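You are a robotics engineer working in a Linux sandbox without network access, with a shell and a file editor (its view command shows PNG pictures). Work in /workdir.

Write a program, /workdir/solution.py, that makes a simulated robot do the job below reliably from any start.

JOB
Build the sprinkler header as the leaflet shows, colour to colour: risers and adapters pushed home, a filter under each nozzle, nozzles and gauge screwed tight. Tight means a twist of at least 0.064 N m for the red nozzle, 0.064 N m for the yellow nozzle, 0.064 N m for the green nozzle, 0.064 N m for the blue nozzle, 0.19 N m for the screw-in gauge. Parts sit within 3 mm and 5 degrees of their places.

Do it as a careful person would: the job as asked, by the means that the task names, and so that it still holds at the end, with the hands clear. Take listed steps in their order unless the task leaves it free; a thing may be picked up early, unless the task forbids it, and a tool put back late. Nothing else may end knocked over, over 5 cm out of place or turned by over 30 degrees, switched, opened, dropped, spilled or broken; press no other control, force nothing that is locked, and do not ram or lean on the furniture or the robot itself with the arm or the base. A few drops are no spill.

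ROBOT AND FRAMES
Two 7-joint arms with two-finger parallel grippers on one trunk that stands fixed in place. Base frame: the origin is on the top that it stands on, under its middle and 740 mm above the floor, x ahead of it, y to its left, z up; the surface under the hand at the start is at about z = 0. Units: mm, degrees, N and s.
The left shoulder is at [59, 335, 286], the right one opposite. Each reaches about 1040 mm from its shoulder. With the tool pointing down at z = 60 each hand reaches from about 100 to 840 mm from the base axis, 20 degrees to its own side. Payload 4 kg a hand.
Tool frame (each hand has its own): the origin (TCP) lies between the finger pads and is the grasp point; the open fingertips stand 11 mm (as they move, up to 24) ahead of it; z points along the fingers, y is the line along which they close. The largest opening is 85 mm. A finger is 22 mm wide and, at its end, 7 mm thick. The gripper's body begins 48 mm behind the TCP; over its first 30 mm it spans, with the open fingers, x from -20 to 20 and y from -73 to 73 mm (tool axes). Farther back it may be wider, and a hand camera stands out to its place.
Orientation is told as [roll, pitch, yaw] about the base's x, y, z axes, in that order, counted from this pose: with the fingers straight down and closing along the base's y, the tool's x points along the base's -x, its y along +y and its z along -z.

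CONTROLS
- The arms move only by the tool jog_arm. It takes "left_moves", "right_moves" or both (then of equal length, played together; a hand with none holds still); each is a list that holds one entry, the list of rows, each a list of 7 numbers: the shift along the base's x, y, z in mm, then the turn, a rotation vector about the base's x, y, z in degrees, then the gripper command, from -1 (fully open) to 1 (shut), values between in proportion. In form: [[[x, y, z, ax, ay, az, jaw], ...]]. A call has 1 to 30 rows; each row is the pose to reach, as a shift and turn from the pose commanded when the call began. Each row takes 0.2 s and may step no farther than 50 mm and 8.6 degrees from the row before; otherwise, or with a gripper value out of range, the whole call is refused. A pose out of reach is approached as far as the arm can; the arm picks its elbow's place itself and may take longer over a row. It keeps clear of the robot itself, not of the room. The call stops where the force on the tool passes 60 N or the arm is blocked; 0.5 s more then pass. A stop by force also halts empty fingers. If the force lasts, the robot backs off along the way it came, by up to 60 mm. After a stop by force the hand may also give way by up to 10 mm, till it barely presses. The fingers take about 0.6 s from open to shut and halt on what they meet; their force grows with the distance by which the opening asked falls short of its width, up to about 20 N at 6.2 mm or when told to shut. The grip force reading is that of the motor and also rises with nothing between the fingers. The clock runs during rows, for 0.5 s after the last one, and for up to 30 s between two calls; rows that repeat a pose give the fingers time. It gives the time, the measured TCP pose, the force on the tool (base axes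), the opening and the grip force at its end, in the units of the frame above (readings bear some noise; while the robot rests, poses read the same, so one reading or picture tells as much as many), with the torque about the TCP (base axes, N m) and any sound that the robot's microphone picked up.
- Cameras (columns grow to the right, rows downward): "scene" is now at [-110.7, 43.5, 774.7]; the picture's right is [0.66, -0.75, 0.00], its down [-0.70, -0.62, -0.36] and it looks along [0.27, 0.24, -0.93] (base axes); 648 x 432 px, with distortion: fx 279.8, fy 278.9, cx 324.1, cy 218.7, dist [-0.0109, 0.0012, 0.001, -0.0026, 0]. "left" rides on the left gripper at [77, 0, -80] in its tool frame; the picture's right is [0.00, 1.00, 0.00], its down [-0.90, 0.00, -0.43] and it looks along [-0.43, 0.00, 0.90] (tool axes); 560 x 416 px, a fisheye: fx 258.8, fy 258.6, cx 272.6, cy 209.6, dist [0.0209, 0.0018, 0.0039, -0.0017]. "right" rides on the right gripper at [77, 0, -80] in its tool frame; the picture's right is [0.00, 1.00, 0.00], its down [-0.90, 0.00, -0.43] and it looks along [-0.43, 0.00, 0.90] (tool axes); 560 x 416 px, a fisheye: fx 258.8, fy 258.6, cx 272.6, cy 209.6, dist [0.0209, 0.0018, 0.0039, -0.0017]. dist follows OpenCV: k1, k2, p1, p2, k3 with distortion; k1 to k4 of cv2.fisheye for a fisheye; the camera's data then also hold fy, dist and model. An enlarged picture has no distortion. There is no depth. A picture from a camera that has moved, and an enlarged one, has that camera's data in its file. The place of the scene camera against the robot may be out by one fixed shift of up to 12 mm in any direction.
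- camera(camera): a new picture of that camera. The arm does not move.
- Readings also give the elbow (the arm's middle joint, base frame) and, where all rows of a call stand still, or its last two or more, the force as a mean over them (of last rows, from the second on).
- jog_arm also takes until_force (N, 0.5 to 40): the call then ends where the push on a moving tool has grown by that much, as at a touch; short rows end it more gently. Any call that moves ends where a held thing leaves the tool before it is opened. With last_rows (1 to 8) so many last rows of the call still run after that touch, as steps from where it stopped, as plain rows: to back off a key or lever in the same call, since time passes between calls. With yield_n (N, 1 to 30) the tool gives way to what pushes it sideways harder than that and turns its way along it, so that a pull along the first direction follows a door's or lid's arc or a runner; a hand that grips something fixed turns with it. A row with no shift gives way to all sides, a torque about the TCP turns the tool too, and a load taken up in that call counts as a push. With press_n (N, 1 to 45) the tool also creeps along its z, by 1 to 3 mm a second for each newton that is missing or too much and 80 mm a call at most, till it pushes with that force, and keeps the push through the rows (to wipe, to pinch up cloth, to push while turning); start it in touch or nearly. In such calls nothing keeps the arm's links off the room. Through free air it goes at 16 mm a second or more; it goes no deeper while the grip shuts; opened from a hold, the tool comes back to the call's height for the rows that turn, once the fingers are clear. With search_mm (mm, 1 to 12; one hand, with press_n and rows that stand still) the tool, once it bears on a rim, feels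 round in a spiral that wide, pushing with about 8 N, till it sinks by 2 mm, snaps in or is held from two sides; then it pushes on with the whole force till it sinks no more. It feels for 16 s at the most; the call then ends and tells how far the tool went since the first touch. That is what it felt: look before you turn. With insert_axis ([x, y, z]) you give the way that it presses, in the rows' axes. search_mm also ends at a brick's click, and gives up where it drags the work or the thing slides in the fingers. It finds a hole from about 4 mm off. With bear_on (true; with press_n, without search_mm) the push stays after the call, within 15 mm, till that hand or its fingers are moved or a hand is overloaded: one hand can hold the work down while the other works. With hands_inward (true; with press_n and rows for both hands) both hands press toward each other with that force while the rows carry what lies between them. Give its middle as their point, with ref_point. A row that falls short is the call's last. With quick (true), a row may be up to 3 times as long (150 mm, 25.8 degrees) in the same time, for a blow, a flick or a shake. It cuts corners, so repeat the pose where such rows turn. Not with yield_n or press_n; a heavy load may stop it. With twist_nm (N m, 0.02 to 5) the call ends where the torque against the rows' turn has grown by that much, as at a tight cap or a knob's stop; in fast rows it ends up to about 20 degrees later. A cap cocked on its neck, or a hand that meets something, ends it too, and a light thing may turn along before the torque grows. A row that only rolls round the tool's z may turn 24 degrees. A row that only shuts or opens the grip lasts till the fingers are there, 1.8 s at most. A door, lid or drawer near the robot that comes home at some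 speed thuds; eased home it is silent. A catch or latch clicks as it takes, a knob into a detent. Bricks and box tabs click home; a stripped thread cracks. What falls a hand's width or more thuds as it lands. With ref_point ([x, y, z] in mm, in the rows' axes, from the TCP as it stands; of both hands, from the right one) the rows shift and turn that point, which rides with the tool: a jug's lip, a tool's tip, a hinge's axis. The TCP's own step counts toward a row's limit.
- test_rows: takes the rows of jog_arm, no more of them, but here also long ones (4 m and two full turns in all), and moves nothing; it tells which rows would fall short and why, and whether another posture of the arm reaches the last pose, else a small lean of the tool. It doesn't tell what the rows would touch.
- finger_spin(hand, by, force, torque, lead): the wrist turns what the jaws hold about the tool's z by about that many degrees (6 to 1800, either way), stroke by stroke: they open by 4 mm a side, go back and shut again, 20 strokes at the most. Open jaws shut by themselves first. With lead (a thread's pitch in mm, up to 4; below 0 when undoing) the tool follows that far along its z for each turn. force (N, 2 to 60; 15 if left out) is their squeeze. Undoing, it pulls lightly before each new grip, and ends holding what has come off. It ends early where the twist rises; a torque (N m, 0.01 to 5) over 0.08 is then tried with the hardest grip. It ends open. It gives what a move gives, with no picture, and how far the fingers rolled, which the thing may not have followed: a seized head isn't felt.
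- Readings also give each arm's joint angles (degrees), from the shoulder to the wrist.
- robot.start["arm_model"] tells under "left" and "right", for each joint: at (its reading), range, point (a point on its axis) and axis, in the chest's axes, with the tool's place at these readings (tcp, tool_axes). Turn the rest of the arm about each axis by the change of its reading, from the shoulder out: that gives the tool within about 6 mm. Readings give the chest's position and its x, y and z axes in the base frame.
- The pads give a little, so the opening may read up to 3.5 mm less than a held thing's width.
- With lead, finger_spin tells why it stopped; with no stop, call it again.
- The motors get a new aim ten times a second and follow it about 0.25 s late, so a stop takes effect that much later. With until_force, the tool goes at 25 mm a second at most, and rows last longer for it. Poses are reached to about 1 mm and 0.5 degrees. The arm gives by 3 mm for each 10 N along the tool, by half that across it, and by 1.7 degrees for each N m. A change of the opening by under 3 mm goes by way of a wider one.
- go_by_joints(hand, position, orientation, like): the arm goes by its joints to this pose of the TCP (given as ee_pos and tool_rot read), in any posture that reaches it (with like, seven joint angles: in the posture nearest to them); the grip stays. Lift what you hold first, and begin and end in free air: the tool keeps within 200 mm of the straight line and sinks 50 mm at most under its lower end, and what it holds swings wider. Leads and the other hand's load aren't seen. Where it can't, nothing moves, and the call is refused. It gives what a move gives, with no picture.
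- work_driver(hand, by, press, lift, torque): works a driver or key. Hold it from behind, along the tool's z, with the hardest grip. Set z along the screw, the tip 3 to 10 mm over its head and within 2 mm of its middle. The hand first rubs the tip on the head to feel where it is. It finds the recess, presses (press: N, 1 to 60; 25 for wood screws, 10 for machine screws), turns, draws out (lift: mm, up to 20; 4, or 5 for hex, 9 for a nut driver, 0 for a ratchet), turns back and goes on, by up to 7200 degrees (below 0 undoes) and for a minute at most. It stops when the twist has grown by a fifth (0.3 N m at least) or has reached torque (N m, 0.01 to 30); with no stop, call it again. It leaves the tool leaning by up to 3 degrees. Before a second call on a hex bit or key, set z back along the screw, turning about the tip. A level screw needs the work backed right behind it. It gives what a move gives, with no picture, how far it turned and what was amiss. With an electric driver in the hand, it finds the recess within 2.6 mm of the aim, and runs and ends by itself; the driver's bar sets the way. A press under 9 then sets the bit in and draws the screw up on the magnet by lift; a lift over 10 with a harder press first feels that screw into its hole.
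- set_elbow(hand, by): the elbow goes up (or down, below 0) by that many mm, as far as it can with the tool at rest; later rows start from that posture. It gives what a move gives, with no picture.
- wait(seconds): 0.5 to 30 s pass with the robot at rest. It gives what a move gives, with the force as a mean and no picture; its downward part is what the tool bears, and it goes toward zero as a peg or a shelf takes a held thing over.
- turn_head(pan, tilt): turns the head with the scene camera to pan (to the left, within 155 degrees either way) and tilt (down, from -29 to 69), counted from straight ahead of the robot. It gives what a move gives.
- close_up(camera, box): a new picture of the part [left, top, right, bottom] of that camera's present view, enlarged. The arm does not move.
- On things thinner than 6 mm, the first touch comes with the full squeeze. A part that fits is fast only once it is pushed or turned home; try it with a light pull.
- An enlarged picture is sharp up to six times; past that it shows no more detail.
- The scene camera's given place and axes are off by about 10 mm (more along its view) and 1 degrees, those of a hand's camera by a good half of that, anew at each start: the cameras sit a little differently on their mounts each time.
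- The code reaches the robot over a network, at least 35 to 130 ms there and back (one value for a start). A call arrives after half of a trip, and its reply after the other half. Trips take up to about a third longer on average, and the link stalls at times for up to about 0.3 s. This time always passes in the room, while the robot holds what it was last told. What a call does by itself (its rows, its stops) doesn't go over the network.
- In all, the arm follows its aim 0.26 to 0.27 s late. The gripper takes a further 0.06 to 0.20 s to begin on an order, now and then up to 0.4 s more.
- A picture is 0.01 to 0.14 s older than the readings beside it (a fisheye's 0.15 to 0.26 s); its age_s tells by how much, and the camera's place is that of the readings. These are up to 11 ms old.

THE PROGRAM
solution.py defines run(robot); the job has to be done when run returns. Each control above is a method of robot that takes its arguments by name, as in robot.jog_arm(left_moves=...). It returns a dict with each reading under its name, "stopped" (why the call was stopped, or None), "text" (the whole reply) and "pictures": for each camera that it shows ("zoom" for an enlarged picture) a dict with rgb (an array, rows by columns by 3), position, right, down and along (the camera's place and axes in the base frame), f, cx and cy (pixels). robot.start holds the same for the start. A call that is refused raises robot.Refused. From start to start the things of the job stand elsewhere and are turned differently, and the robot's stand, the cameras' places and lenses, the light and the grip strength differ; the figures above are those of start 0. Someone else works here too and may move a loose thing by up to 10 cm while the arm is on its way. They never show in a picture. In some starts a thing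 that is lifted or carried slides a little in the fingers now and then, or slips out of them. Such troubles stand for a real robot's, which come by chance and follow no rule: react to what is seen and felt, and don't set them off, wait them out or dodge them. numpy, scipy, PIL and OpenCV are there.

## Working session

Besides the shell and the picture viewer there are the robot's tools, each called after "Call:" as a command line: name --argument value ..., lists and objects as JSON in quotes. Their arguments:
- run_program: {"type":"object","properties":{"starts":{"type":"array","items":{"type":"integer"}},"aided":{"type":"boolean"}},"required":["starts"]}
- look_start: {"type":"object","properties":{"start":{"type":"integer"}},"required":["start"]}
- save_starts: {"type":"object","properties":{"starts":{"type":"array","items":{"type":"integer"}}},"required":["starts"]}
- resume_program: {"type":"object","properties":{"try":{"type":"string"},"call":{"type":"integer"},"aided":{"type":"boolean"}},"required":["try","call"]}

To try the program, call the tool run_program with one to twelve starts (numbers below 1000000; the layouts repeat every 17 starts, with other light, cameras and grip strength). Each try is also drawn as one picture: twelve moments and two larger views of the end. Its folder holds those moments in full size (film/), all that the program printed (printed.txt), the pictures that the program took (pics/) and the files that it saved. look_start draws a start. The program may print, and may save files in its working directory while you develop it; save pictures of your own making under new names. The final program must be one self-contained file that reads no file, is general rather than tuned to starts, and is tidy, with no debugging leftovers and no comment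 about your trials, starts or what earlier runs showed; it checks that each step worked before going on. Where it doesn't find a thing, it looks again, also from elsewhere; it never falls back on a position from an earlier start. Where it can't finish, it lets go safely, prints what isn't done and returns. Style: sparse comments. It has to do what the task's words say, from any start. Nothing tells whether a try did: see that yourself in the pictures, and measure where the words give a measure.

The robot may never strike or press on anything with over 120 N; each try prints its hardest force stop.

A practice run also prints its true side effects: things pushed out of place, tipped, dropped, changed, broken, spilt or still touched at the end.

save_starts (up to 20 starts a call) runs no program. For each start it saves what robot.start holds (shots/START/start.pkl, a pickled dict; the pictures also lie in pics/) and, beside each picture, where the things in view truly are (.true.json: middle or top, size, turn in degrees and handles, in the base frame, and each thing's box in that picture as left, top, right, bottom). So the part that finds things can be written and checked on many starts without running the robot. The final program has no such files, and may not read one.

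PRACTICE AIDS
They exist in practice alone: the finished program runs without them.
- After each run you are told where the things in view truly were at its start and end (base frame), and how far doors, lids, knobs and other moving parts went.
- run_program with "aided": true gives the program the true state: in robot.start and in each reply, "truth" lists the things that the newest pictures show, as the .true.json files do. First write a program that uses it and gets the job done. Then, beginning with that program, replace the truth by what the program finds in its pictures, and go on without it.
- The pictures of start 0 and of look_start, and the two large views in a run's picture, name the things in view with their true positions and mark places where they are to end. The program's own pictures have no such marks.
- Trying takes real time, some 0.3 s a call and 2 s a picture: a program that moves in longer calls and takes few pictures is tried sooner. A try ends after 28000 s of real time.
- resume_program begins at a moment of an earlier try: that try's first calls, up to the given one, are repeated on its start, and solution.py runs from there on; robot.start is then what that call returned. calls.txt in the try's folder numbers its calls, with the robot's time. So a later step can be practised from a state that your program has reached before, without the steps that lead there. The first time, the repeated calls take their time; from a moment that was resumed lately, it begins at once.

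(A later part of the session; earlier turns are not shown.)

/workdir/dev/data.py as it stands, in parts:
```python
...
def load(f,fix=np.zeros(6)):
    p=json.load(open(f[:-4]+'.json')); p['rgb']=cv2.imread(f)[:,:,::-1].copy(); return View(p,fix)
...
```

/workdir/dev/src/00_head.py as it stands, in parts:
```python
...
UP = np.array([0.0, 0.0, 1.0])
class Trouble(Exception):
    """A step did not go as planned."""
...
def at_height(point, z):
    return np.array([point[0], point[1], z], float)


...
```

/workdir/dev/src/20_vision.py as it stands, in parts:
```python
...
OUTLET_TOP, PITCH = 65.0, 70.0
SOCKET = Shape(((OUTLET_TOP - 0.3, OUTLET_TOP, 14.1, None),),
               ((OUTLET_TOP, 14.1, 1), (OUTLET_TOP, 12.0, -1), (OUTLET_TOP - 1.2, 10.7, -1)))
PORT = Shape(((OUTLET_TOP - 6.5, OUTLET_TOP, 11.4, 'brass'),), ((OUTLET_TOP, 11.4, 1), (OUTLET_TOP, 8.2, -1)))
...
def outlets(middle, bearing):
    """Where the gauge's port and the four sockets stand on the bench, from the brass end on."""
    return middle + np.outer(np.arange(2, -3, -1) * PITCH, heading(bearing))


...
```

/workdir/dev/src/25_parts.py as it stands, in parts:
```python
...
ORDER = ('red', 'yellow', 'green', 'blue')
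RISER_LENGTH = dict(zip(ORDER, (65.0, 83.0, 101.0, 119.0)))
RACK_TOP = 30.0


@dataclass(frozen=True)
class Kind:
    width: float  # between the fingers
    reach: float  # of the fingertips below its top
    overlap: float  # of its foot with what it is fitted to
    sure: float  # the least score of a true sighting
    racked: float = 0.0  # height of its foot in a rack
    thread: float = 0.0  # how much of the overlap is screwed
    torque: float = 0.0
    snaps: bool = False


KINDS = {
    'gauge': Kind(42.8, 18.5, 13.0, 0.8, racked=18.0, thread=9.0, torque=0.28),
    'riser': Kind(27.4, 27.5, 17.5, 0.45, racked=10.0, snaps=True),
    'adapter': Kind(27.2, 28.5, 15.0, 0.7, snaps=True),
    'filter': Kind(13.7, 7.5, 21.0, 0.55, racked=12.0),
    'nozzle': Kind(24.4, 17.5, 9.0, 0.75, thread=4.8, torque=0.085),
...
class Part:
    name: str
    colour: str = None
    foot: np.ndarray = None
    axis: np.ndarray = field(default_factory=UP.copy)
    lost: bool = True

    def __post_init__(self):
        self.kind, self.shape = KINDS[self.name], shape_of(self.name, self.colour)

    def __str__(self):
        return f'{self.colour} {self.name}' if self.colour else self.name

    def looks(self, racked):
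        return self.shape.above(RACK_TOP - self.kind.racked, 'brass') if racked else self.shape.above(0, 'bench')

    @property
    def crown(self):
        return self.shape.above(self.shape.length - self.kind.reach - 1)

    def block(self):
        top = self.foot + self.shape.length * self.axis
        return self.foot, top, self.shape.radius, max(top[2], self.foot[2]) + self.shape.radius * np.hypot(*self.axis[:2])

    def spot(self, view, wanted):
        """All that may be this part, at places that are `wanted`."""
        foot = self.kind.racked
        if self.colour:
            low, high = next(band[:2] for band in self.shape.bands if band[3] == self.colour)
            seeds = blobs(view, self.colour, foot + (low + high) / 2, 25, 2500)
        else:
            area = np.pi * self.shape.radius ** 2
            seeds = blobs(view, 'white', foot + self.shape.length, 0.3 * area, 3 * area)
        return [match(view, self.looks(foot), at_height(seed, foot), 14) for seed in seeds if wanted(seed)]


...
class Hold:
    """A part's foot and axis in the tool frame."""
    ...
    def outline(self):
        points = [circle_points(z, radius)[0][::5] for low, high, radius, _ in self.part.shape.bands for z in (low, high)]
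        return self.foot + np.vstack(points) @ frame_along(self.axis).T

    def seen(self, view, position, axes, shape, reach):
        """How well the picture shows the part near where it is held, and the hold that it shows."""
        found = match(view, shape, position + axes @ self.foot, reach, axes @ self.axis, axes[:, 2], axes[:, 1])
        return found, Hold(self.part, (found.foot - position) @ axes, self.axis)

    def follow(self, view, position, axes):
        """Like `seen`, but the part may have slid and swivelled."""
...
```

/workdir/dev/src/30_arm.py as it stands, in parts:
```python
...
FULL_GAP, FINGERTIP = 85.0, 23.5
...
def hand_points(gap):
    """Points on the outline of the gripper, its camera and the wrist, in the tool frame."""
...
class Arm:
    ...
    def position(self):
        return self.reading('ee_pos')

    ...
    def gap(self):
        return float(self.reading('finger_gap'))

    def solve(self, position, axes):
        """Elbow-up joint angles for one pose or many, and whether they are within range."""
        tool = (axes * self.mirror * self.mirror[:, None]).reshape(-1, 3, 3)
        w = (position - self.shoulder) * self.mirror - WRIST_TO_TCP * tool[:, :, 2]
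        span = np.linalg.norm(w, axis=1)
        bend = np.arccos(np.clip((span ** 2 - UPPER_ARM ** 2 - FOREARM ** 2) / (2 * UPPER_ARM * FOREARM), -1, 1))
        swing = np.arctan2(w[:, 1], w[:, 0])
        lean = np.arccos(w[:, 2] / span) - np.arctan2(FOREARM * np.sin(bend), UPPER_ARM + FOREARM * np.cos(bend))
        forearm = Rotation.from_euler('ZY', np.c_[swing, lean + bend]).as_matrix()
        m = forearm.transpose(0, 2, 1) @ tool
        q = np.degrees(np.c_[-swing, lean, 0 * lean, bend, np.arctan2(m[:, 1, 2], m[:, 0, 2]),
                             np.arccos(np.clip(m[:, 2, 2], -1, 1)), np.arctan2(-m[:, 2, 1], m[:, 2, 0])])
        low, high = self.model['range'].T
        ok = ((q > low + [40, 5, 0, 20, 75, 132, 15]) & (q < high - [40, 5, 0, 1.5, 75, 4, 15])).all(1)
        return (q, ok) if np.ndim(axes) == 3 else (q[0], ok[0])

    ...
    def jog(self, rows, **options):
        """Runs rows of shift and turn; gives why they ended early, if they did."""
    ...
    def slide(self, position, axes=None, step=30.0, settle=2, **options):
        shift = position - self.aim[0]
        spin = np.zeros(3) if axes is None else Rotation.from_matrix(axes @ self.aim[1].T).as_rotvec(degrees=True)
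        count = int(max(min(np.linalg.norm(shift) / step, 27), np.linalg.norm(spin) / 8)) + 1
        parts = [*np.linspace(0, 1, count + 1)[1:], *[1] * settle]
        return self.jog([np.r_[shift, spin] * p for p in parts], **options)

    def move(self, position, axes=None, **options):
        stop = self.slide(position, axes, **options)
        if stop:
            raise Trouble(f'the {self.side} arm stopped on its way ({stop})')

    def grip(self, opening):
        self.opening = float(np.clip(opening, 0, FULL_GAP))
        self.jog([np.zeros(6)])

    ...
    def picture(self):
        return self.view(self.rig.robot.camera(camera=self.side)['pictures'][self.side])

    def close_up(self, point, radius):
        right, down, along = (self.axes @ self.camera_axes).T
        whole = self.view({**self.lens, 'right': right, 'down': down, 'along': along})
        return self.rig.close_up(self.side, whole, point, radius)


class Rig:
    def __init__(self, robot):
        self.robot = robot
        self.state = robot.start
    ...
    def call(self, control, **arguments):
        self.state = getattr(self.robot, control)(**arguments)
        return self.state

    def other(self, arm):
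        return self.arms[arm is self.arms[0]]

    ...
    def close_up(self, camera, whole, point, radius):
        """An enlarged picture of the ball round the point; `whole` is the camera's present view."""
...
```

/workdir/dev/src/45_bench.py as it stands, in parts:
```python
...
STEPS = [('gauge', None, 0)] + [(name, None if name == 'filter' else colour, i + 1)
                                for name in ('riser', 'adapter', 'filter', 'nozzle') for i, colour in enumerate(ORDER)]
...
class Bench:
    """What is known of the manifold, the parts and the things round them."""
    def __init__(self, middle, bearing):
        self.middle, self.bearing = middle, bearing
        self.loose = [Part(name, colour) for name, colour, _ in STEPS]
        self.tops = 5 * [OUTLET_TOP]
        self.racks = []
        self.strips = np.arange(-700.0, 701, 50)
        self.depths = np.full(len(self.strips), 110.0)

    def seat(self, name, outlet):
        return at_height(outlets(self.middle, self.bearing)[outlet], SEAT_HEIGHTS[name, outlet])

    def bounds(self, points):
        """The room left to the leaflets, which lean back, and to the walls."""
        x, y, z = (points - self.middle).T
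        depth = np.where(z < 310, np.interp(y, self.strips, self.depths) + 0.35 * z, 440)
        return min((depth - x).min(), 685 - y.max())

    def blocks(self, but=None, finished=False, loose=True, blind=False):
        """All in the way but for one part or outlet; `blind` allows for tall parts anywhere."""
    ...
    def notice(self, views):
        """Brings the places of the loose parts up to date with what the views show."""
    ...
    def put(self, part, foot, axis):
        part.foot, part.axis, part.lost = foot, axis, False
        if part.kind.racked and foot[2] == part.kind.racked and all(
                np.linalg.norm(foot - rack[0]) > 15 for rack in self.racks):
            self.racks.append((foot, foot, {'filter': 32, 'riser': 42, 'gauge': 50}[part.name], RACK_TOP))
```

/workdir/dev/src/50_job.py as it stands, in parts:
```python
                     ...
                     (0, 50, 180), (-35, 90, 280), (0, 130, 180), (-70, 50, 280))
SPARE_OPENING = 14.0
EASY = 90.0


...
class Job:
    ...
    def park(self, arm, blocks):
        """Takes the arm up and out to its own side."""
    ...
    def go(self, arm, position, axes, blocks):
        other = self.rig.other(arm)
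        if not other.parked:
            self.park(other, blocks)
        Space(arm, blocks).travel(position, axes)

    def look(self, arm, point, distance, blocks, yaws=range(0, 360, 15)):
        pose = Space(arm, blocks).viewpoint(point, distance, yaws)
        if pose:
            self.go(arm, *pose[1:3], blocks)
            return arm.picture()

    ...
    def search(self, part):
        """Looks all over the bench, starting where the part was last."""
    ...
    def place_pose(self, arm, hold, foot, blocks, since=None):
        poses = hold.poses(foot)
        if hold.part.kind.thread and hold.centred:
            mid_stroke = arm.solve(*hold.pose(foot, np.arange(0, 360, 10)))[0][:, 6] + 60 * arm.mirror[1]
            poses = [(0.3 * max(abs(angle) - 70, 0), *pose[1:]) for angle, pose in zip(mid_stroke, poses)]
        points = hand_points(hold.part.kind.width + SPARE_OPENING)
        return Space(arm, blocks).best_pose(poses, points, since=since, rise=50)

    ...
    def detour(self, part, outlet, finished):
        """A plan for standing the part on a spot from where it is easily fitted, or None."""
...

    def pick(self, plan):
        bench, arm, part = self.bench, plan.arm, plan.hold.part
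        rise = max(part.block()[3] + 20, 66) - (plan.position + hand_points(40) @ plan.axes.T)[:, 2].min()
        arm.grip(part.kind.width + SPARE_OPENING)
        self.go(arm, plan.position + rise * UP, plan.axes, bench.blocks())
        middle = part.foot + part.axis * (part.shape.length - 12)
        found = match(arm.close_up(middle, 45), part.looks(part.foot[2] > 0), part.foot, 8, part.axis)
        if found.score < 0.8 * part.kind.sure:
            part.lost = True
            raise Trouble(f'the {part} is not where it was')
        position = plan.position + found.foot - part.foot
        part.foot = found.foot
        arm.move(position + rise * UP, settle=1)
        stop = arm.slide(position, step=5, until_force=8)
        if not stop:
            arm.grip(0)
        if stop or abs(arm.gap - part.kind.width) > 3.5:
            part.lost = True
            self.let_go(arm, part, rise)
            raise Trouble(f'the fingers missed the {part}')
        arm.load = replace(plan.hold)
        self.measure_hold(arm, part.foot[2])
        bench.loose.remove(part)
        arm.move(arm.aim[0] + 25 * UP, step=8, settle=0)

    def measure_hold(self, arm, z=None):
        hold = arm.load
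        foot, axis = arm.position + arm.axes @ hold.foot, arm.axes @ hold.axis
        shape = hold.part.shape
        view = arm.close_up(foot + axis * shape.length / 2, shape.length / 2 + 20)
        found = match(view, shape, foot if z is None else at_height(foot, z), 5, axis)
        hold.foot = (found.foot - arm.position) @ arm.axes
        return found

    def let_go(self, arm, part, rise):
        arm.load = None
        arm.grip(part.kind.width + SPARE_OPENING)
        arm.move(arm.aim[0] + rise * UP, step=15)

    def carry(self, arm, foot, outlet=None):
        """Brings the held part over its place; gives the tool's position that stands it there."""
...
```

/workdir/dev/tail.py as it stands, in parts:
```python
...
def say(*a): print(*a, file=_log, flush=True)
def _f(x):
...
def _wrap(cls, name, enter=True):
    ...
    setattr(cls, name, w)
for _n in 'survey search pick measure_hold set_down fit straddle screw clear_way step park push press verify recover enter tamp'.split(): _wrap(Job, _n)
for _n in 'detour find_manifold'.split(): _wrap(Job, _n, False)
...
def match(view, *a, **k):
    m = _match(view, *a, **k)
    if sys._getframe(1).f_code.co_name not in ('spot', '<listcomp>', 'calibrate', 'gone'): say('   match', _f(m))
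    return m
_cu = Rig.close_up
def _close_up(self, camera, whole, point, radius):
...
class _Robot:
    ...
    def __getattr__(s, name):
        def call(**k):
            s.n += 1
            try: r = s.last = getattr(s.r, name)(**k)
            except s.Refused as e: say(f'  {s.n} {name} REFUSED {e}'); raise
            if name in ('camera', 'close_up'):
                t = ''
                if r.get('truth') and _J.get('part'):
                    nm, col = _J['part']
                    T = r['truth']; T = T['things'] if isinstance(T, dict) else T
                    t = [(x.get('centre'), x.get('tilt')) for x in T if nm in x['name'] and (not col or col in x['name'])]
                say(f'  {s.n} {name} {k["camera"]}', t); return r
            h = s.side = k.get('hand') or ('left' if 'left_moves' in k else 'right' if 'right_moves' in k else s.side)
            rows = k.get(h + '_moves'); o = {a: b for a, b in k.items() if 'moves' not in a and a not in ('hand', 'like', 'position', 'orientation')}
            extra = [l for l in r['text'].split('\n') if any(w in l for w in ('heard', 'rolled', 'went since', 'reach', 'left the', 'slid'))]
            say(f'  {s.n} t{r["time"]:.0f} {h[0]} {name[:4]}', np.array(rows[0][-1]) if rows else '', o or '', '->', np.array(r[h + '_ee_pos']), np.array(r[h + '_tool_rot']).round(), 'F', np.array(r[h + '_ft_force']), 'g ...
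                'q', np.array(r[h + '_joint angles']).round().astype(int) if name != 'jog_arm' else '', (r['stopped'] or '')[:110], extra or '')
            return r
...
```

```bash
cd /workdir; grep -m3 -n "fingers rolled" runs/018_start2/log.txt | cut -c1-400; grep -n -m2 "finger_spin" runs/018_start2/calls.txt; ls runs/018_start2; python3 - <<'E'
import re
p='/workdir/dev/src/30_arm.py'; s=open(p).read()
s=s.replace("""    def solve(self, position, axes):
""","""    @property
    def foot(self):
        return self.position + self.axes @ self.load.foot

    @property
    def holding(self):
        return self.load is not None and self.load.part.kind.fits(self.gap)

    def solve(self, position, axes):
""",1)
s=s.replace("""    def grip(self, opening):
""","""    def trim(self, position, point=np.zeros(3)):
        \"\"\"Makes up for the arm's own error, till a point of the tool frame is at the position.\"\"\"
        for _ in range(3):
            miss = position - self.position - self.axes @ point
            if np.linalg.norm(miss * [1, 1, 0.6]) > 0.45:
                self.move(self.aim[0] + miss, settle=1)

    def press(self, depth, force):
        \"\"\"Goes straight down till the push has grown by the force; gives whether it has.\"\"\"
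        return bool(self.slide(self.aim[0] - depth * UP, step=2, until_force=force))

    def spin(self, degrees, torque):
        \"\"\"Gives why the turning ended early, if it did, and how far the fingers rolled.\"\"\"
        reply = self.rig.call('finger_spin', hand=self.side, by=degrees, force=30, torque=torque,
                              lead=float(np.sign(degrees)) * LEAD)
        self.aim, self.opening = (self.position, self.axes), self.gap
        return reply['stopped'], abs(reply.get('fingers rolled', 0.0))

    def grip(self, opening):
""",1)
s=s.replace("""        return self.rig.close_up(self.side, whole, point, radius)
""","""        return self.rig.close_up(self.side, whole, point, radius)

    def view_load(self):
        shape = self.load.part.shape
        return self.close_up(self.foot + self.axes @ self.load.axis * shape.length / 2, shape.length / 2 + 20)
""",1)
s=s.replace("""    def other(self, arm):
""","""    def heard(self, sound):
        return sound in str(self.state.get('heard', ''))

    def other(self, arm):
""",1)
open(p,'w').write(s)
p='/workdir/dev/src/25_parts.py'; s=open(p).read()
s=s.replace("""RACK_TOP = 30.0
""","""RACK_TOP = 30.0
LEAD = 1.5
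""")
s=s.replace("""    snaps: bool = False

""","""    snaps: bool = False

    def fits(self, gap):
        return abs(gap - self.width) < 3.5

""",1)
s=s.replace("""    lost: bool = True

""","""    lost: bool = True
    home: bool = False
    turned: float = 0.0

""",1)
s=s.replace("""    def block(self):
        top = self.foot + self.shape.length * self.axis
        return self.foot, top, self.shape.radius, max(top[2], self.foot[2]) + self.shape.radius * np.hypot(*self.axis[:2])
""","""    @property
    def top(self):
        return self.foot + self.shape.length * self.axis

    def block(self):
        radius = self.shape.radius
        return self.foot, self.top, radius, max(self.top[2], self.foot[2]) + radius * np.hypot(*self.axis[:2])
""",1)
open(p,'w').write(s)

p='/workdir/dev/src/45_bench.py'; s=open(p).read()
s=s.replace("""        self.tops = 5 * [OUTLET_TOP]
        self.racks""","""        self.stacks = [[] for _ in range(5)]
        self.racks""",1)
s=s.replace("""    def seat(self, name, outlet):
""","""    @property
    def tops(self):
        return [stack[-1].top[2] if stack else OUTLET_TOP for stack in self.stacks]

    def mouth(self, outlet):
        \"\"\"The shape and the foot of what the next part goes on.\"\"\"
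        if self.stacks[outlet]:
            return self.stacks[outlet][-1].crown, self.stacks[outlet][-1].foot
        return SOCKET if outlet else PORT, outlets(self.middle, self.bearing)[outlet]

    def seat(self, name, outlet):
""",1)
open(p,'w').write(s)
E
grep -rn "heard" runs/018_start2/printed.txt | head -3; python3 - <<'E'
import pickle
s=pickle.load(open('/workdir/shots/0/start.pkl','rb')) if __import__('os').path.exists('/workdir/shots/0/start.pkl') else None
print(list(s.keys()) if s else None)
E
grep -rn "rolled\|heard" dev/bot.py dev/*.py | head
```

```text
99:  71 t188 r fing  {'by': 720, 'force': 30, 'torque': 0.28, 'lead': 1.5} -> [250.3 220.5 105.2] [ 0.  0. 70.] F [ 0.6  0.4 -0.9] gap 63.7 q [  87   50   32   73  -26   64 -163]  ['fingers rolled: 720.0']
100:  72 t249 r fing  {'by': 720, 'force': 30, 'torque': 0.28, 'lead': 1.5} -> [250.3 219.7 102.7] [ 1.  0. 70.] F [ 0.6 -0.4  0.7] gap 63.7 q [  85   50   29   74  -26   64 -163]  ['fingers rolled: 720.0']
101:  73 t320 r fing  {'by': 720, 'force': 30, 'torque': 0.28, 'lead': 1.5} -> [250.1 219.7 100.9] [  0.  -1. 130.] F [ 0.1  0.3 -1.1] gap 63.9 q [  79   48   17   74  -15   60 -110] the twist at the wrist rose to the torque asked for ['fingers rolled: 683.0']
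71:71 187.5 s finger_spin
72:72 248.6 s finger_spin
calls.txt
film
film.png
log.txt
pics
printed.txt
shots.pkl
solution.py
['stopped', 'text', 'time', 'left_ee_pos', 'left_tool_rot', 'left_ft_force', 'left_torque', 'left_finger_gap', 'left_grasp_force', 'left_joint angles', 'left_elbow', 'right_ee_pos', 'right_tool_rot', 'right_ft_force', 'right_torque', 'right_finger_gap', 'right_grasp_force', 'right_joint angles', 'right_elbow', 'chest position', 'chest axes', 'head pan, tilt', 'pictures', 'arm_model']
dev/tail.py:62:            extra = [l for l in r['text'].split('\n') if any(w in l for w in ('heard', 'rolled', 'went since', 'reach', 'left the', 'slid'))]
```

```bash
cd /workdir; python3 - <<'E'
p='/workdir/dev/src/50_job.py'; s=open(p).read()
head=s[:s.index('    def pick(self, plan):')]
head=head.replace("SPARE_OPENING = 14.0\n","SPARE_OPENING = 14.0\nHOVER = 45.0\n")
head=head.replace("since=since, rise=50)","since=since, rise=HOVER + 20)")
new='''    def pick(self, plan):
        bench, arm, part = self.bench, plan.arm, plan.hold.part
        planned = part.foot
        rise = max(part.block()[3] + 20, 66) - (plan.position + hand_points(40) @ plan.axes.T)[:, 2].min()
        arm.grip(part.kind.width + SPARE_OPENING)
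        self.go(arm, plan.position + rise * UP, plan.axes, bench.blocks())
        bench.notice([arm.picture()])
        if np.linalg.norm(part.foot - planned) > 15:
            raise Trouble(f'the {part} has been moved')
        found = match(arm.close_up(part.top - 12 * part.axis, 45), part.looks(part.racked), part.foot, 10, part.axis)
        part.lost = found.score < 0.8 * part.kind.sure
        if part.lost:
            raise Trouble(f'the {part} is not where it was')
        part.foot = found.foot
        position = plan.position + part.foot - planned
        if bench.blocks(part).gap(position + arm.outline() @ plan.axes.T, 2) < 1:
            raise Trouble(f'something is in the way beside the {part}')
        arm.move(position + rise * UP, settle=1)
        arm.move(position, step=5, until_force=8)
        arm.trim(position)
        arm.grip(0)
        if not part.kind.fits(arm.gap):
            part.lost = True
            raise Trouble(f'the fingers missed the {part}')
        bench.loose.remove(part)
        arm.load = Hold(part, (part.foot - arm.position) @ arm.axes * [1, 0, 1], part.axis @ arm.axes)
        found, hold = arm.load.seen(arm.view_load(), arm.position, arm.axes, part.looks(part.racked), 4)
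        if found.edge > 0.3:
            arm.load = hold
        arm.move(arm.aim[0] + 25 * UP, step=8, settle=0)

    def check_hold(self, arm):
        """Measures how the part sits in the fingers; gives whether that is still much as it was."""
        before = arm.load
        if not arm.holding:
            raise Trouble(f'the {before.part} has slipped out')
        found, hold = before.follow(arm.view_load(), arm.position, arm.axes)
        if found.edge > 0.3:
            arm.load = hold
        return np.linalg.norm(arm.load.foot - before.foot) < 5 and abs(arm.load.lean - before.lean) < 5

    def hover(self, arm, foot, entry, outlet=None):
        """Brings the held part over the place of its foot; gives the tool's axes that stand it upright."""
        for _ in range(3):
            pose = self.place_pose(arm, arm.load, foot, self.bench.blocks(outlet))
            if not pose:
                raise Trouble(f'no room to put the {arm.load.part} down')
            self.go(arm, pose[1] + max(entry + HOVER, 66 - foot[2]) * UP, pose[2], self.bench.blocks())
            if self.check_hold(arm):
                return arm.load.pose(foot, np.degrees(np.arctan2(-pose[2][0, 1], pose[2][1, 1])))[1]
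        raise Trouble(f'the {arm.load.part} keeps sliding in the fingers')

    def lower(self, arm, foot, axes, entry):
        """Lowers the held part till it bears, through an opening that is `entry` above the place of its foot."""
        over = foot + (entry + 5) * UP
        arm.move(over - axes @ arm.load.foot, axes, step=10)
        arm.trim(over, arm.load.foot)
        if not arm.holding:
            raise Trouble(f'the {arm.load.part} has slipped out')
        arm.press(entry + 8, 4)
        rim = foot[2] + max(entry - 2.5, 2.5)
        if entry and arm.foot[2] > rim:
            arm.jog(np.zeros((2, 6)), press_n=10, search_mm=4, insert_axis=[0, 0, -1])
            if arm.foot[2] > rim:
                raise Trouble(f'the {arm.load.part} is caught on the rim')

    def let_go(self, arm, part):
        arm.load = None
        arm.grip(part.kind.width + SPARE_OPENING)
        arm.move(arm.aim[0] + (part.kind.reach + 25) * UP, step=15)

    def set_down(self, arm, spot):
        """Stands the held part on the bench, or in the rack if the spot is above it."""
        part, entry = arm.load.part, RACK_TOP - spot[2] if spot[2] else 0
        self.lower(arm, spot, self.hover(arm, spot, entry), entry)
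        self.bench.loose.append(part)
        self.bench.put(part, spot, UP)
        self.let_go(arm, part)

    def fit(self, arm, outlet):
        bench, part, kind = self.bench, arm.load.part, arm.load.part.kind
        seat, entry = bench.seat(part.name, outlet), kind.overlap - kind.thread
        axes = self.hover(arm, seat + kind.thread * UP, entry, outlet)
        shape, below = bench.mouth(outlet)
        found = match(arm.close_up(below + shape.length * UP, 35), shape, below, 8)
        offset = found.foot - below if max(found.edge, found.ring) > 0.35 else 0
        self.lower(arm, seat + kind.thread * UP + offset, axes, entry)
        if bench.stacks[outlet]:
            arm.trim(at_height(seat, arm.foot[2]), arm.load.foot)
        hold, arm.load = arm.load, None
        bench.stacks[outlet].append(part)
        part.foot, part.axis = seat + kind.thread * UP, UP
        if kind.snaps:
            arm.press((arm.position + arm.axes @ hold.foot - seat)[2] + 9, 22)
            part.home = self.rig.heard('snap')
            arm.move(arm.position)
        elif not kind.thread:
            part.home = (arm.position + arm.axes @ hold.foot - seat)[2] < 2
        elif hold.centred:
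            self.screw(arm, part, seat)
        self.let_go(arm, part)

    def screw(self, arm, part, seat):
        """Turns the part between the open or shut fingers till it is tight."""
        needed, stop = 360 * part.kind.thread / LEAD, None
        limit = part.turned + 1.6 * needed
        while not stop and part.turned < limit:
            stop, rolled = arm.spin(720, part.kind.torque)
            part.turned += rolled
        part.foot = seat + part.kind.thread * max(1 - part.turned / needed, 0) * UP
        part.home = 'torque asked' in (stop or '') and part.turned > 0.6 * needed

    def reach_over(self, part, outlet, opening, leans):
        """Brings a hand over a part that stands on an outlet; gives the arm and the position that grips it."""
        options = []
        for arm, lean in itertools.product(self.rig.arms, leans):
            pose = self.place_pose(arm, Hold.planned(part, lean), part.foot, self.bench.blocks(outlet))
            if pose:
                options.append((pose[0] + 30 * arm.parked + 10 * abs(lean), arm, *pose[1:3]))
        if not options:
            raise Trouble(f'the {part} cannot be reached')
        _, arm, position, axes = min(options, key=lambda option: option[0])
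        arm.grip(opening)
        self.go(arm, position + (part.kind.reach + 25) * UP, axes, self.bench.blocks())
        return arm, position

    def tighten(self, part, outlet):
        arm, position = self.reach_over(part, outlet, part.kind.width + SPARE_OPENING, (0, 2, -2, 4, -4))
        arm.move(position, step=5, until_force=8)
        arm.trim(position)
        self.screw(arm, part, self.bench.seat(part.name, outlet))
        self.let_go(arm, part)

    def tamp(self, part, outlet):
        """Pushes on the part's top with the shut fingertips, and feels whether it is down."""
        arm, _ = self.reach_over(part, outlet, 0, (0, 10, -10, 20, -20, 30))
        tip = np.array([11 * np.sign(-arm.axes[2, 0]) * (abs(arm.axes[2, 0]) > 0.1), 0, FINGERTIP])
        arm.move(part.top + 18 * UP - arm.aim[1] @ tip)
        arm.trim(part.top + 18 * UP, tip)
        arm.press(32, 28 if part.kind.snaps else 5)
        part.home = abs((arm.position + arm.axes @ tip - part.top)[2]) < 2.5
        arm.move(arm.aim[0] + 30 * UP)

    def stands(self, part, outlet):
        """Whether the part is seen on its outlet: by the hand at work, or else from several sides."""
        foot = part.foot if part in self.bench.stacks[outlet] else self.bench.seat(part.name, outlet)
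        top = foot + part.shape.length * UP
        arm = min(self.rig.arms, key=lambda arm: arm.parked)
        for yaw in (None, 0, 120, 240):
            if yaw is None or self.look(arm, top, 170, self.bench.blocks(), range(yaw, yaw + 120, 15)):
                if match(arm.close_up(top, 40), part.crown, foot, 8).score > 0.6:
                    return True
        return False

    def fetch(self, part, outlet):
        """Takes the part up in such a way that it can be fitted; gives the arm."""
        seat = self.bench.seat(part.name, outlet)
        plan = self.plan(part, [seat], outlet)
        if not plan and not part.kind.racked:
            self.stand_aside(part, outlet, finished=False)
            plan = self.plan(part, [seat], outlet)
        if not plan:
            raise Trouble(f'the {part} cannot be reached')
        self.pick(plan)
        return plan.arm

    def stand_aside(self, part, outlet, finished):
        plan = self.detour(part, outlet, finished)
        if plan:
            self.pick(plan)
            self.set_down(plan.arm, plan.foot)

    def clear_way(self, name, colour, outlet):
        """A part that would be hard to take from between the finished columns is stood aside first."""
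        self.empty_hands()
        part = self.bench.loose_part(name, colour)
        if part.lost:
            self.search(part)
        if not self.plan(part, [self.bench.seat(name, outlet)], outlet, finished=True, limit=EASY + 20):
            self.stand_aside(part, outlet, finished=True)

    def step(self, name, colour, outlet):
        bench, stack = self.bench, self.bench.stacks[outlet]
        if not stack or stack[-1].name != name:
            arm = next((arm for arm in self.rig.arms if arm.load), None)
            if not arm:
                part = bench.loose_part(name, colour)
                if part.lost:
                    self.search(part)
                arm = self.fetch(part, outlet)
            self.fit(arm, outlet)
        part = stack[-1]
        if not self.stands(part, outlet):
            bench.lose(stack.pop())
            raise Trouble(f'the {part} did not stay on')
        if not part.home:
            self.tighten(part, outlet) if part.kind.thread else self.tamp(part, outlet)
            if not (part.home and self.stands(part, outlet)):
                raise Trouble(f'the {part} is not home')

    def recover(self):
        """Takes note of what has left the fingers, and frees them of anything that they do not carry."""
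        for arm in self.rig.arms:
            if arm.load and not arm.holding:
                arm.load.part.foot = at_height(arm.foot, 0)
                self.bench.lose(arm.load.part)
                arm.load = None
            if not arm.load and not arm.parked and not arm.opening:
                arm.grip(arm.gap + SPARE_OPENING)

    def empty_hands(self):
        for arm in self.rig.arms:
            if arm.load:
                self.set_down(arm, arm.load.part.foot)

    def withdraw(self):
        self.empty_hands()
        for arm in self.rig.arms:
            if not arm.parked:
                self.park(arm, self.bench.blocks())

    def persist(self, action, *arguments, tries=8):
        """Repeats an action till it goes through; gives whether it did."""
        for _ in range(tries):
            try:
                action(*arguments)
                return True
            except Trouble as trouble:
                print(f'Setback: {trouble}.')
                self.recover()
        return False

    def build(self):
        """Gives the steps that are left undone."""
        steps = list(STEPS)
        if self.persist(self.survey, tries=2):
            for step in STEPS:
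                if not KINDS[step[0]].racked:
                    self.persist(self.clear_way, *step, tries=3)
            self.persist(self.empty_hands, tries=3)
            while steps and self.persist(self.step, *steps[0]):
                steps.pop(0)
        self.persist(self.withdraw, tries=3)
        return steps


def run(robot):
    try:
        undone = Job(robot).build()
    except Trouble as trouble:
        print(f'Cannot begin: {trouble}.')
        undone = STEPS
    if undone:
        print('Not done:', ', '.join(f'{ORDER[outlet - 1]} {name}' if outlet else name for name, _, outlet in undone))
    else:
        print('The header is built.')
'''
open(p,'w').write(head+new)

p='/workdir/dev/src/45_bench.py'; s=open(p).read()
s=s.replace("""    def bounds(self, points):
""","""    def loose_part(self, name, colour):
        return min((part for part in self.loose if (part.name, part.colour) == (name, colour)), key=lambda part: part.lost)

    def lose(self, part):
        part.lost, part.home, part.turned = True, False, 0.0
        self.loose.append(part)

    def bounds(self, points):
""",1)
open(p,'w').write(s)
p='/workdir/dev/src/25_parts.py'; s=open(p).read()
s=s.replace("""    def looks(self, racked):
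""","""    @property
    def racked(self):
        return self.foot[2] == self.kind.racked > 0

    def looks(self, racked):
""",1)
open(p,'w').write(s)
p='/workdir/dev/src/30_arm.py'; s=open(p).read()
s=s.replace("return sound in str(self.state.get('heard', ''))","return sound in str(self.state.get('heard'))")
open(p,'w').write(s)
E
python3 - <<'E'
p='/workdir/dev/tail.py'; s=open(p).read()
s=s.replace("'survey search pick measure_hold set_down fit straddle screw clear_way step park push press verify recover enter tamp'","'survey search pick check_hold hover lower set_down fit tighten screw step park tamp stands recover stand_aside'")
s=s.replace("not in ('spot', '<listcomp>', 'calibrate', 'gone')","not in ('spot', '<listcomp>', 'calibrate', 'gone', 'seen')")
s=s.replace("_cu = Rig.close_up","""for _n in ('follow',): _wrap(Hold, _n, False)
_seen = Hold.seen
def _s(self, *a):
    r = _seen(self, *a)
    if sys._getframe(1).f_code.co_name == 'pick': say('   seen', _f(self), '->', _f(r))
    return r
Hold.seen = _s
_put = Bench.put
def _pt(self, part, foot, axis):
    if part.lost or np.linalg.norm(foot - part.foot) > 4: say('   put', part, foot, np.round(axis, 2).tolist(), '' if part.lost else f'from {part.foot}')
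    return _put(self, part, foot, axis)
Bench.put = _pt
_cu = Rig.close_up""",1)
s=s.replace("""            h = s.side =""","""            for w in ('heard', 'fingers rolled'):
                if w + ':' in r['text'] and w not in r: say('NOKEY', w, list(r))
            h = s.side =""",1)
open(p,'w').write(s)
E
dev/build.sh dev/tail.py
```

```text
(no output)
```

Call:
run_program --starts '[2,3,5,8]' --aided true

```text
start 2: the program ran to its end; ended at 939 s after 432 calls; force stops 0; side effects: none; picture: runs/021_start2/film.png
truly, at the start (base frame, mm): filter screen middle [189.0, -240.0, 27.0], turned -57.0 degrees; filter screen middle [214.0, -278.0, 27.0], turned -57.0 degrees; filter screen middle [227.0, -215.0, 27.0], turned -57.0 degrees; filter screen middle [252.0, -253.0, 27.0], turned -57.0 degrees; red-collared riser middle [211.0, 356.0, 43.0], turned -66.0 degrees; red spray adapter middle [93.0, 205.0, 24.0], turned -94.0 degrees; red nozzle middle [189.0, -60.0, 13.0], turned -90.0 degrees; yellow-collared riser middle [241.0, 435.0, 52.0], turned -66.0 degrees; yellow spray adapter middle [147.0, 116.0, 24.0], turned -120.0 degrees; yellow nozzle middle [291.0, 137.0, 13.0], turned -114.0 degrees; green-collared riser middle [186.0, 411.0, 61.0], turned -66.0 degrees; green spray adapter middle [294.0, 235.0, 24.0], turned -93.0 degrees; green nozzle middle [93.0, -72.0, 13.0], turned -65.0 degrees; blue-collared riser middle [266.0, 380.0, 70.0], turned -66.0 degrees; blue spray adapter middle [205.0, 102.0, 24.0], turned -81.0 degrees; blue nozzle middle [134.0, 41.0, 13.0], turned -104.0 degrees
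truly, at the end (base frame, mm): filter screen middle [189.0, -240.0, 27.0], turned -57.0 degrees; filter screen middle [214.0, -278.0, 27.0], turned -57.0 degrees; filter screen middle [227.0, -215.0, 27.0], turned -57.0 degrees; filter screen middle [252.0, -253.0, 27.0], turned -57.0 degrees; red-collared riser middle [251.0, 151.0, 81.0], turned -16.0 degrees; red spray adapter middle [93.0, 205.0, 24.0], turned -94.0 degrees; red nozzle middle [189.0, -60.0, 13.0], turned -90.0 degrees; yellow-collared riser middle [250.0, 80.0, 89.0], turned -96.0 degrees; yellow spray adapter middle [147.0, 116.0, 24.0], turned -120.0 degrees; yellow nozzle middle [180.0, 180.0, 13.0], turned -44.0 degrees; green-collared riser middle [309.0, 16.0, 13.0], turned 8.0 degrees; green spray adapter middle [294.0, 235.0, 24.0], turned -93.0 degrees; green nozzle middle [93.0, -72.0, 13.0], turned -65.0 degrees; blue-collared riser middle [265.0, 380.0, 70.0], turned -66.0 degrees; blue spray adapter middle [205.0, 102.0, 24.0], turned -81.0 degrees; blue nozzle middle [134.0, 41.0, 13.0], turned -104.0 degrees
Setback: the left arm did not arrive (stopped (left hand): the held thing left the tool; the commanded pose is now the measured one).
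Setback: the green riser is nowhere to be seen.
Setback: the green riser is nowhere to be seen.
Setback: the green riser is nowhere to be seen.
Setback: the green riser is nowhere to be seen.
Setback: the green riser is nowhere to be seen.
Setback: the green riser is nowhere to be seen.
Setback: the green riser is nowhere to be seen.
Not done: green riser, blue riser, red adapter, yellow adapter, green adapter, blue adapter, red filter, yellow filter, green filter, blue filter, red nozzle, yellow nozzle, green nozzle, blue nozzle

start 3: the program ran to its end; ended at 1756 s after 633 calls; force stops 0; side effects: none; picture: runs/021_start3/film.png
truly, at the start (base frame, mm): filter screen middle [104.0, -22.0, 27.0], turned -86.0 degrees; filter screen middle [107.0, -68.0, 27.0], turned -86.0 degrees; filter screen middle [150.0, -19.0, 27.0], turned -86.0 degrees; filter screen middle [153.0, -65.0, 27.0], turned -86.0 degrees; red-collared riser middle [137.0, 564.0, 43.0], turned -76.0 degrees; red spray adapter middle [286.0, 467.0, 24.0], turned -101.0 degrees; red nozzle middle [57.0, 222.0, 13.0], turned -90.0 degrees; yellow-collared riser middle [180.0, 637.0, 52.0], turned -76.0 degrees; yellow spray adapter middle [213.0, 325.0, 24.0], turned -117.0 degrees; yellow nozzle middle [208.0, 186.0, 13.0], turned -120.0 degrees; green-collared riser middle [122.0, 622.0, 61.0], turned -76.0 degrees; green spray adapter middle [158.0, 456.0, 24.0], turned -87.0 degrees; green nozzle middle [279.0, 17.0, 13.0], turned -126.0 degrees; blue-collared riser middle [195.0, 579.0, 70.0], turned -76.0 degrees; blue spray adapter middle [120.0, 396.0, 24.0], turned -71.0 degrees; blue nozzle middle [125.0, 175.0, 13.0], turned -94.0 degrees
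truly, at the end (base frame, mm): red-collared riser middle [250.0, 350.0, 80.0], turned -146.0 degrees; red spray adapter middle [250.0, 350.0, 122.0], turned 171.0 degrees; red nozzle middle [250.0, 350.0, 149.0], turned 58.0 degrees; yellow-collared riser middle [250.0, 280.0, 89.0], turned -120.0 degrees; yellow spray adapter middle [250.0, 280.0, 140.0], turned -169.0 degrees; yellow nozzle middle [250.0, 280.0, 167.0], turned 104.0 degrees; green-collared riser middle [250.0, 210.0, 98.0], turned -178.0 degrees; green spray adapter middle [249.0, 210.0, 158.0], turned -89.0 degrees; green nozzle middle [249.0, 211.0, 186.0], turned -31.0 degrees; blue-collared riser middle [250.0, 140.0, 107.0], turned -179.0 degrees; blue spray adapter middle [251.0, 140.0, 176.0], turned -66.0 degrees; blue nozzle middle [251.0, 140.0, 203.0], turned -7.0 degrees; screw-in gauge middle [250.0, 420.0, 75.0], turned -79.0 degrees; valve bonnet middle [310.0, -380.0, 80.0], turned -90.0 degrees; locking ring middle [310.0, -380.0, 57.0], turned -90.0 degrees; valve leaflet middle [539.0, -380.0, 133.0], turned -90.0 degrees
Setback: the blue adapter is caught on the rim.
Setback: the filter is not where it was.
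Setback: the filter is not where it was.
Setback: the filter is not where it was.
Setback: the filter is not where it was.
Setback: the filter is not where it was.
Setback: the filter is not where it was.
Setback: the filter is not where it was.
Setback: the filter is not where it was.
Setback: the red nozzle has been moved.
Setback: the red nozzle has been moved.
The header is built.

start 5: the program ran to its end; ended at 177 s after 148 calls; force stops 0; side effects: none; picture: runs/021_start5/film.png
truly, at the start (base frame, mm): filter screen middle [305.0, 96.0, 27.0], turned -115.0 degrees; filter screen middle [286.0, 54.0, 27.0], turned -115.0 degrees; filter screen middle [347.0, 77.0, 27.0], turned -115.0 degrees; filter screen middle [328.0, 35.0, 27.0], turned -115.0 degrees; red-collared riser middle [161.0, 649.0, 43.0], turned -102.0 degrees; red spray adapter middle [331.0, 370.0, 24.0], turned -123.0 degrees; red nozzle middle [261.0, 189.0, 13.0], turned -66.0 degrees; yellow-collared riser middle [232.0, 695.0, 52.0], turned -102.0 degrees; yellow spray adapter middle [270.0, 318.0, 24.0], turned -89.0 degrees; yellow nozzle middle [183.0, 374.0, 13.0], turned -112.0 degrees; green-collared riser middle [173.0, 707.0, 61.0], turned -102.0 degrees; green spray adapter middle [89.0, 426.0, 24.0], turned -65.0 degrees; green nozzle middle [147.0, 182.0, 13.0], turned -103.0 degrees; blue-collared riser middle [219.0, 636.0, 70.0], turned -102.0 degrees; blue spray adapter middle [232.0, 412.0, 24.0], turned -65.0 degrees; blue nozzle middle [344.0, 172.0, 13.0], turned -72.0 degrees
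truly, at the end (base frame, mm): filter screen middle [305.0, 96.0, 27.0], turned -115.0 degrees; filter screen middle [286.0, 54.0, 27.0], turned -115.0 degrees; filter screen middle [347.0, 77.0, 27.0], turned -115.0 degrees; filter screen middle [328.0, 35.0, 27.0], turned -115.0 degrees; red-collared riser middle [161.0, 649.0, 43.0], turned -102.0 degrees; red spray adapter middle [331.0, 370.0, 24.0], turned -123.0 degrees; red nozzle middle [261.0, 189.0, 13.0], turned -66.0 degrees; yellow-collared riser middle [232.0, 695.0, 52.0], turned -102.0 degrees; yellow spray adapter middle [270.0, 318.0, 24.0], turned -89.0 degrees; yellow nozzle middle [183.0, 374.0, 13.0], turned -112.0 degrees; green-collared riser middle [173.0, 707.0, 61.0], turned -102.0 degrees; green spray adapter middle [89.0, 426.0, 24.0], turned -65.0 degrees; green nozzle middle [147.0, 182.0, 13.0], turned -103.0 degrees; blue-collared riser middle [219.0, 636.0, 70.0], turned -102.0 degrees; blue spray adapter middle [232.0, 412.0, 24.0], turned -65.0 degrees; blue nozzle middle [344.0, 172.0, 13.0], turned -72.0 degrees
Setback: the right arm stopped on its way (out of reach).
Setback: the right arm stopped on its way (out of reach).
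Not done: gauge, red riser, yellow riser, green riser, blue riser, red adapter, yellow adapter, green adapter, blue adapter, red filter, yellow filter, green filter, blue filter, red nozzle, yellow nozzle, green nozzle, blue nozzle

start 8: the program ran to its end; ended at 358 s after 105 calls; force stops 0; side effects: none; picture: runs/021_start8/film.png
truly, at the start (base frame, mm): filter screen middle [247.0, -198.0, 27.0], turned -103.0 degrees; filter screen middle [237.0, -243.0, 27.0], turned -103.0 degrees; filter screen middle [292.0, -209.0, 27.0], turned -103.0 degrees; filter screen middle [282.0, -254.0, 27.0], turned -103.0 degrees; red spray adapter middle [111.0, 114.0, 24.0], turned -51.0 degrees; red nozzle middle [191.0, -52.0, 13.0], turned -72.0 degrees; yellow-collared riser middle [227.0, 462.0, 52.0], turned -99.0 degrees; yellow spray adapter middle [214.0, 124.0, 24.0], turned -83.0 degrees; yellow nozzle middle [165.0, 48.0, 13.0], turned -112.0 degrees; green spray adapter middle [215.0, 300.0, 24.0], turned -97.0 degrees; green nozzle middle [41.0, -94.0, 13.0], turned -71.0 degrees; blue-collared riser middle [217.0, 402.0, 70.0], turned -99.0 degrees; blue spray adapter middle [217.0, 214.0, 24.0], turned -102.0 degrees; blue nozzle middle [290.0, 21.0, 13.0], turned -52.0 degrees; screw-in gauge middle [339.0, -244.0, 42.0], turned -103.0 degrees; header leaflet middle [533.0, 87.0, 141.0], turned -85.0 degrees
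truly, at the end (base frame, mm): filter screen middle [247.0, -198.0, 27.0], turned -103.0 degrees; filter screen middle [237.0, -243.0, 27.0], turned -103.0 degrees; filter screen middle [292.0, -209.0, 27.0], turned -103.0 degrees; filter screen middle [281.0, -254.0, 27.0], turned -103.0 degrees; red-collared riser middle [158.0, 412.0, 43.0], turned -99.0 degrees; red spray adapter middle [111.0, 114.0, 24.0], turned -51.0 degrees; red nozzle middle [191.0, -52.0, 13.0], turned -72.0 degrees; yellow-collared riser middle [227.0, 462.0, 52.0], turned -99.0 degrees; yellow spray adapter middle [214.0, 124.0, 24.0], turned -83.0 degrees; yellow nozzle middle [165.0, 48.0, 13.0], turned -112.0 degrees; green-collared riser middle [168.0, 471.0, 61.0], turned -99.0 degrees; green spray adapter middle [215.0, 300.0, 24.0], turned -97.0 degrees; green nozzle middle [41.0, -94.0, 13.0], turned -71.0 degrees; blue-collared riser middle [217.0, 402.0, 70.0], turned -99.0 degrees; blue spray adapter middle [217.0, 214.0, 24.0], turned -102.0 degrees; blue nozzle middle [290.0, 21.0, 13.0], turned -52.0 degrees
Setback: the red riser cannot be reached.
Setback: the red riser cannot be reached.
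Setback: the red riser cannot be reached.
Setback: the red riser cannot be reached.
Setback: the red riser cannot be reached.
Setback: the red riser cannot be reached.
Setback: the red riser cannot be reached.
Setback: the red riser cannot be reached.
Not done: red riser, yellow riser, green riser, blue riser, red adapter, yellow adapter, green adapter, blue adapter, red filter, yellow filter, green filter, blue filter, red nozzle, yellow nozzle, green nozzle, blue nozzle
```

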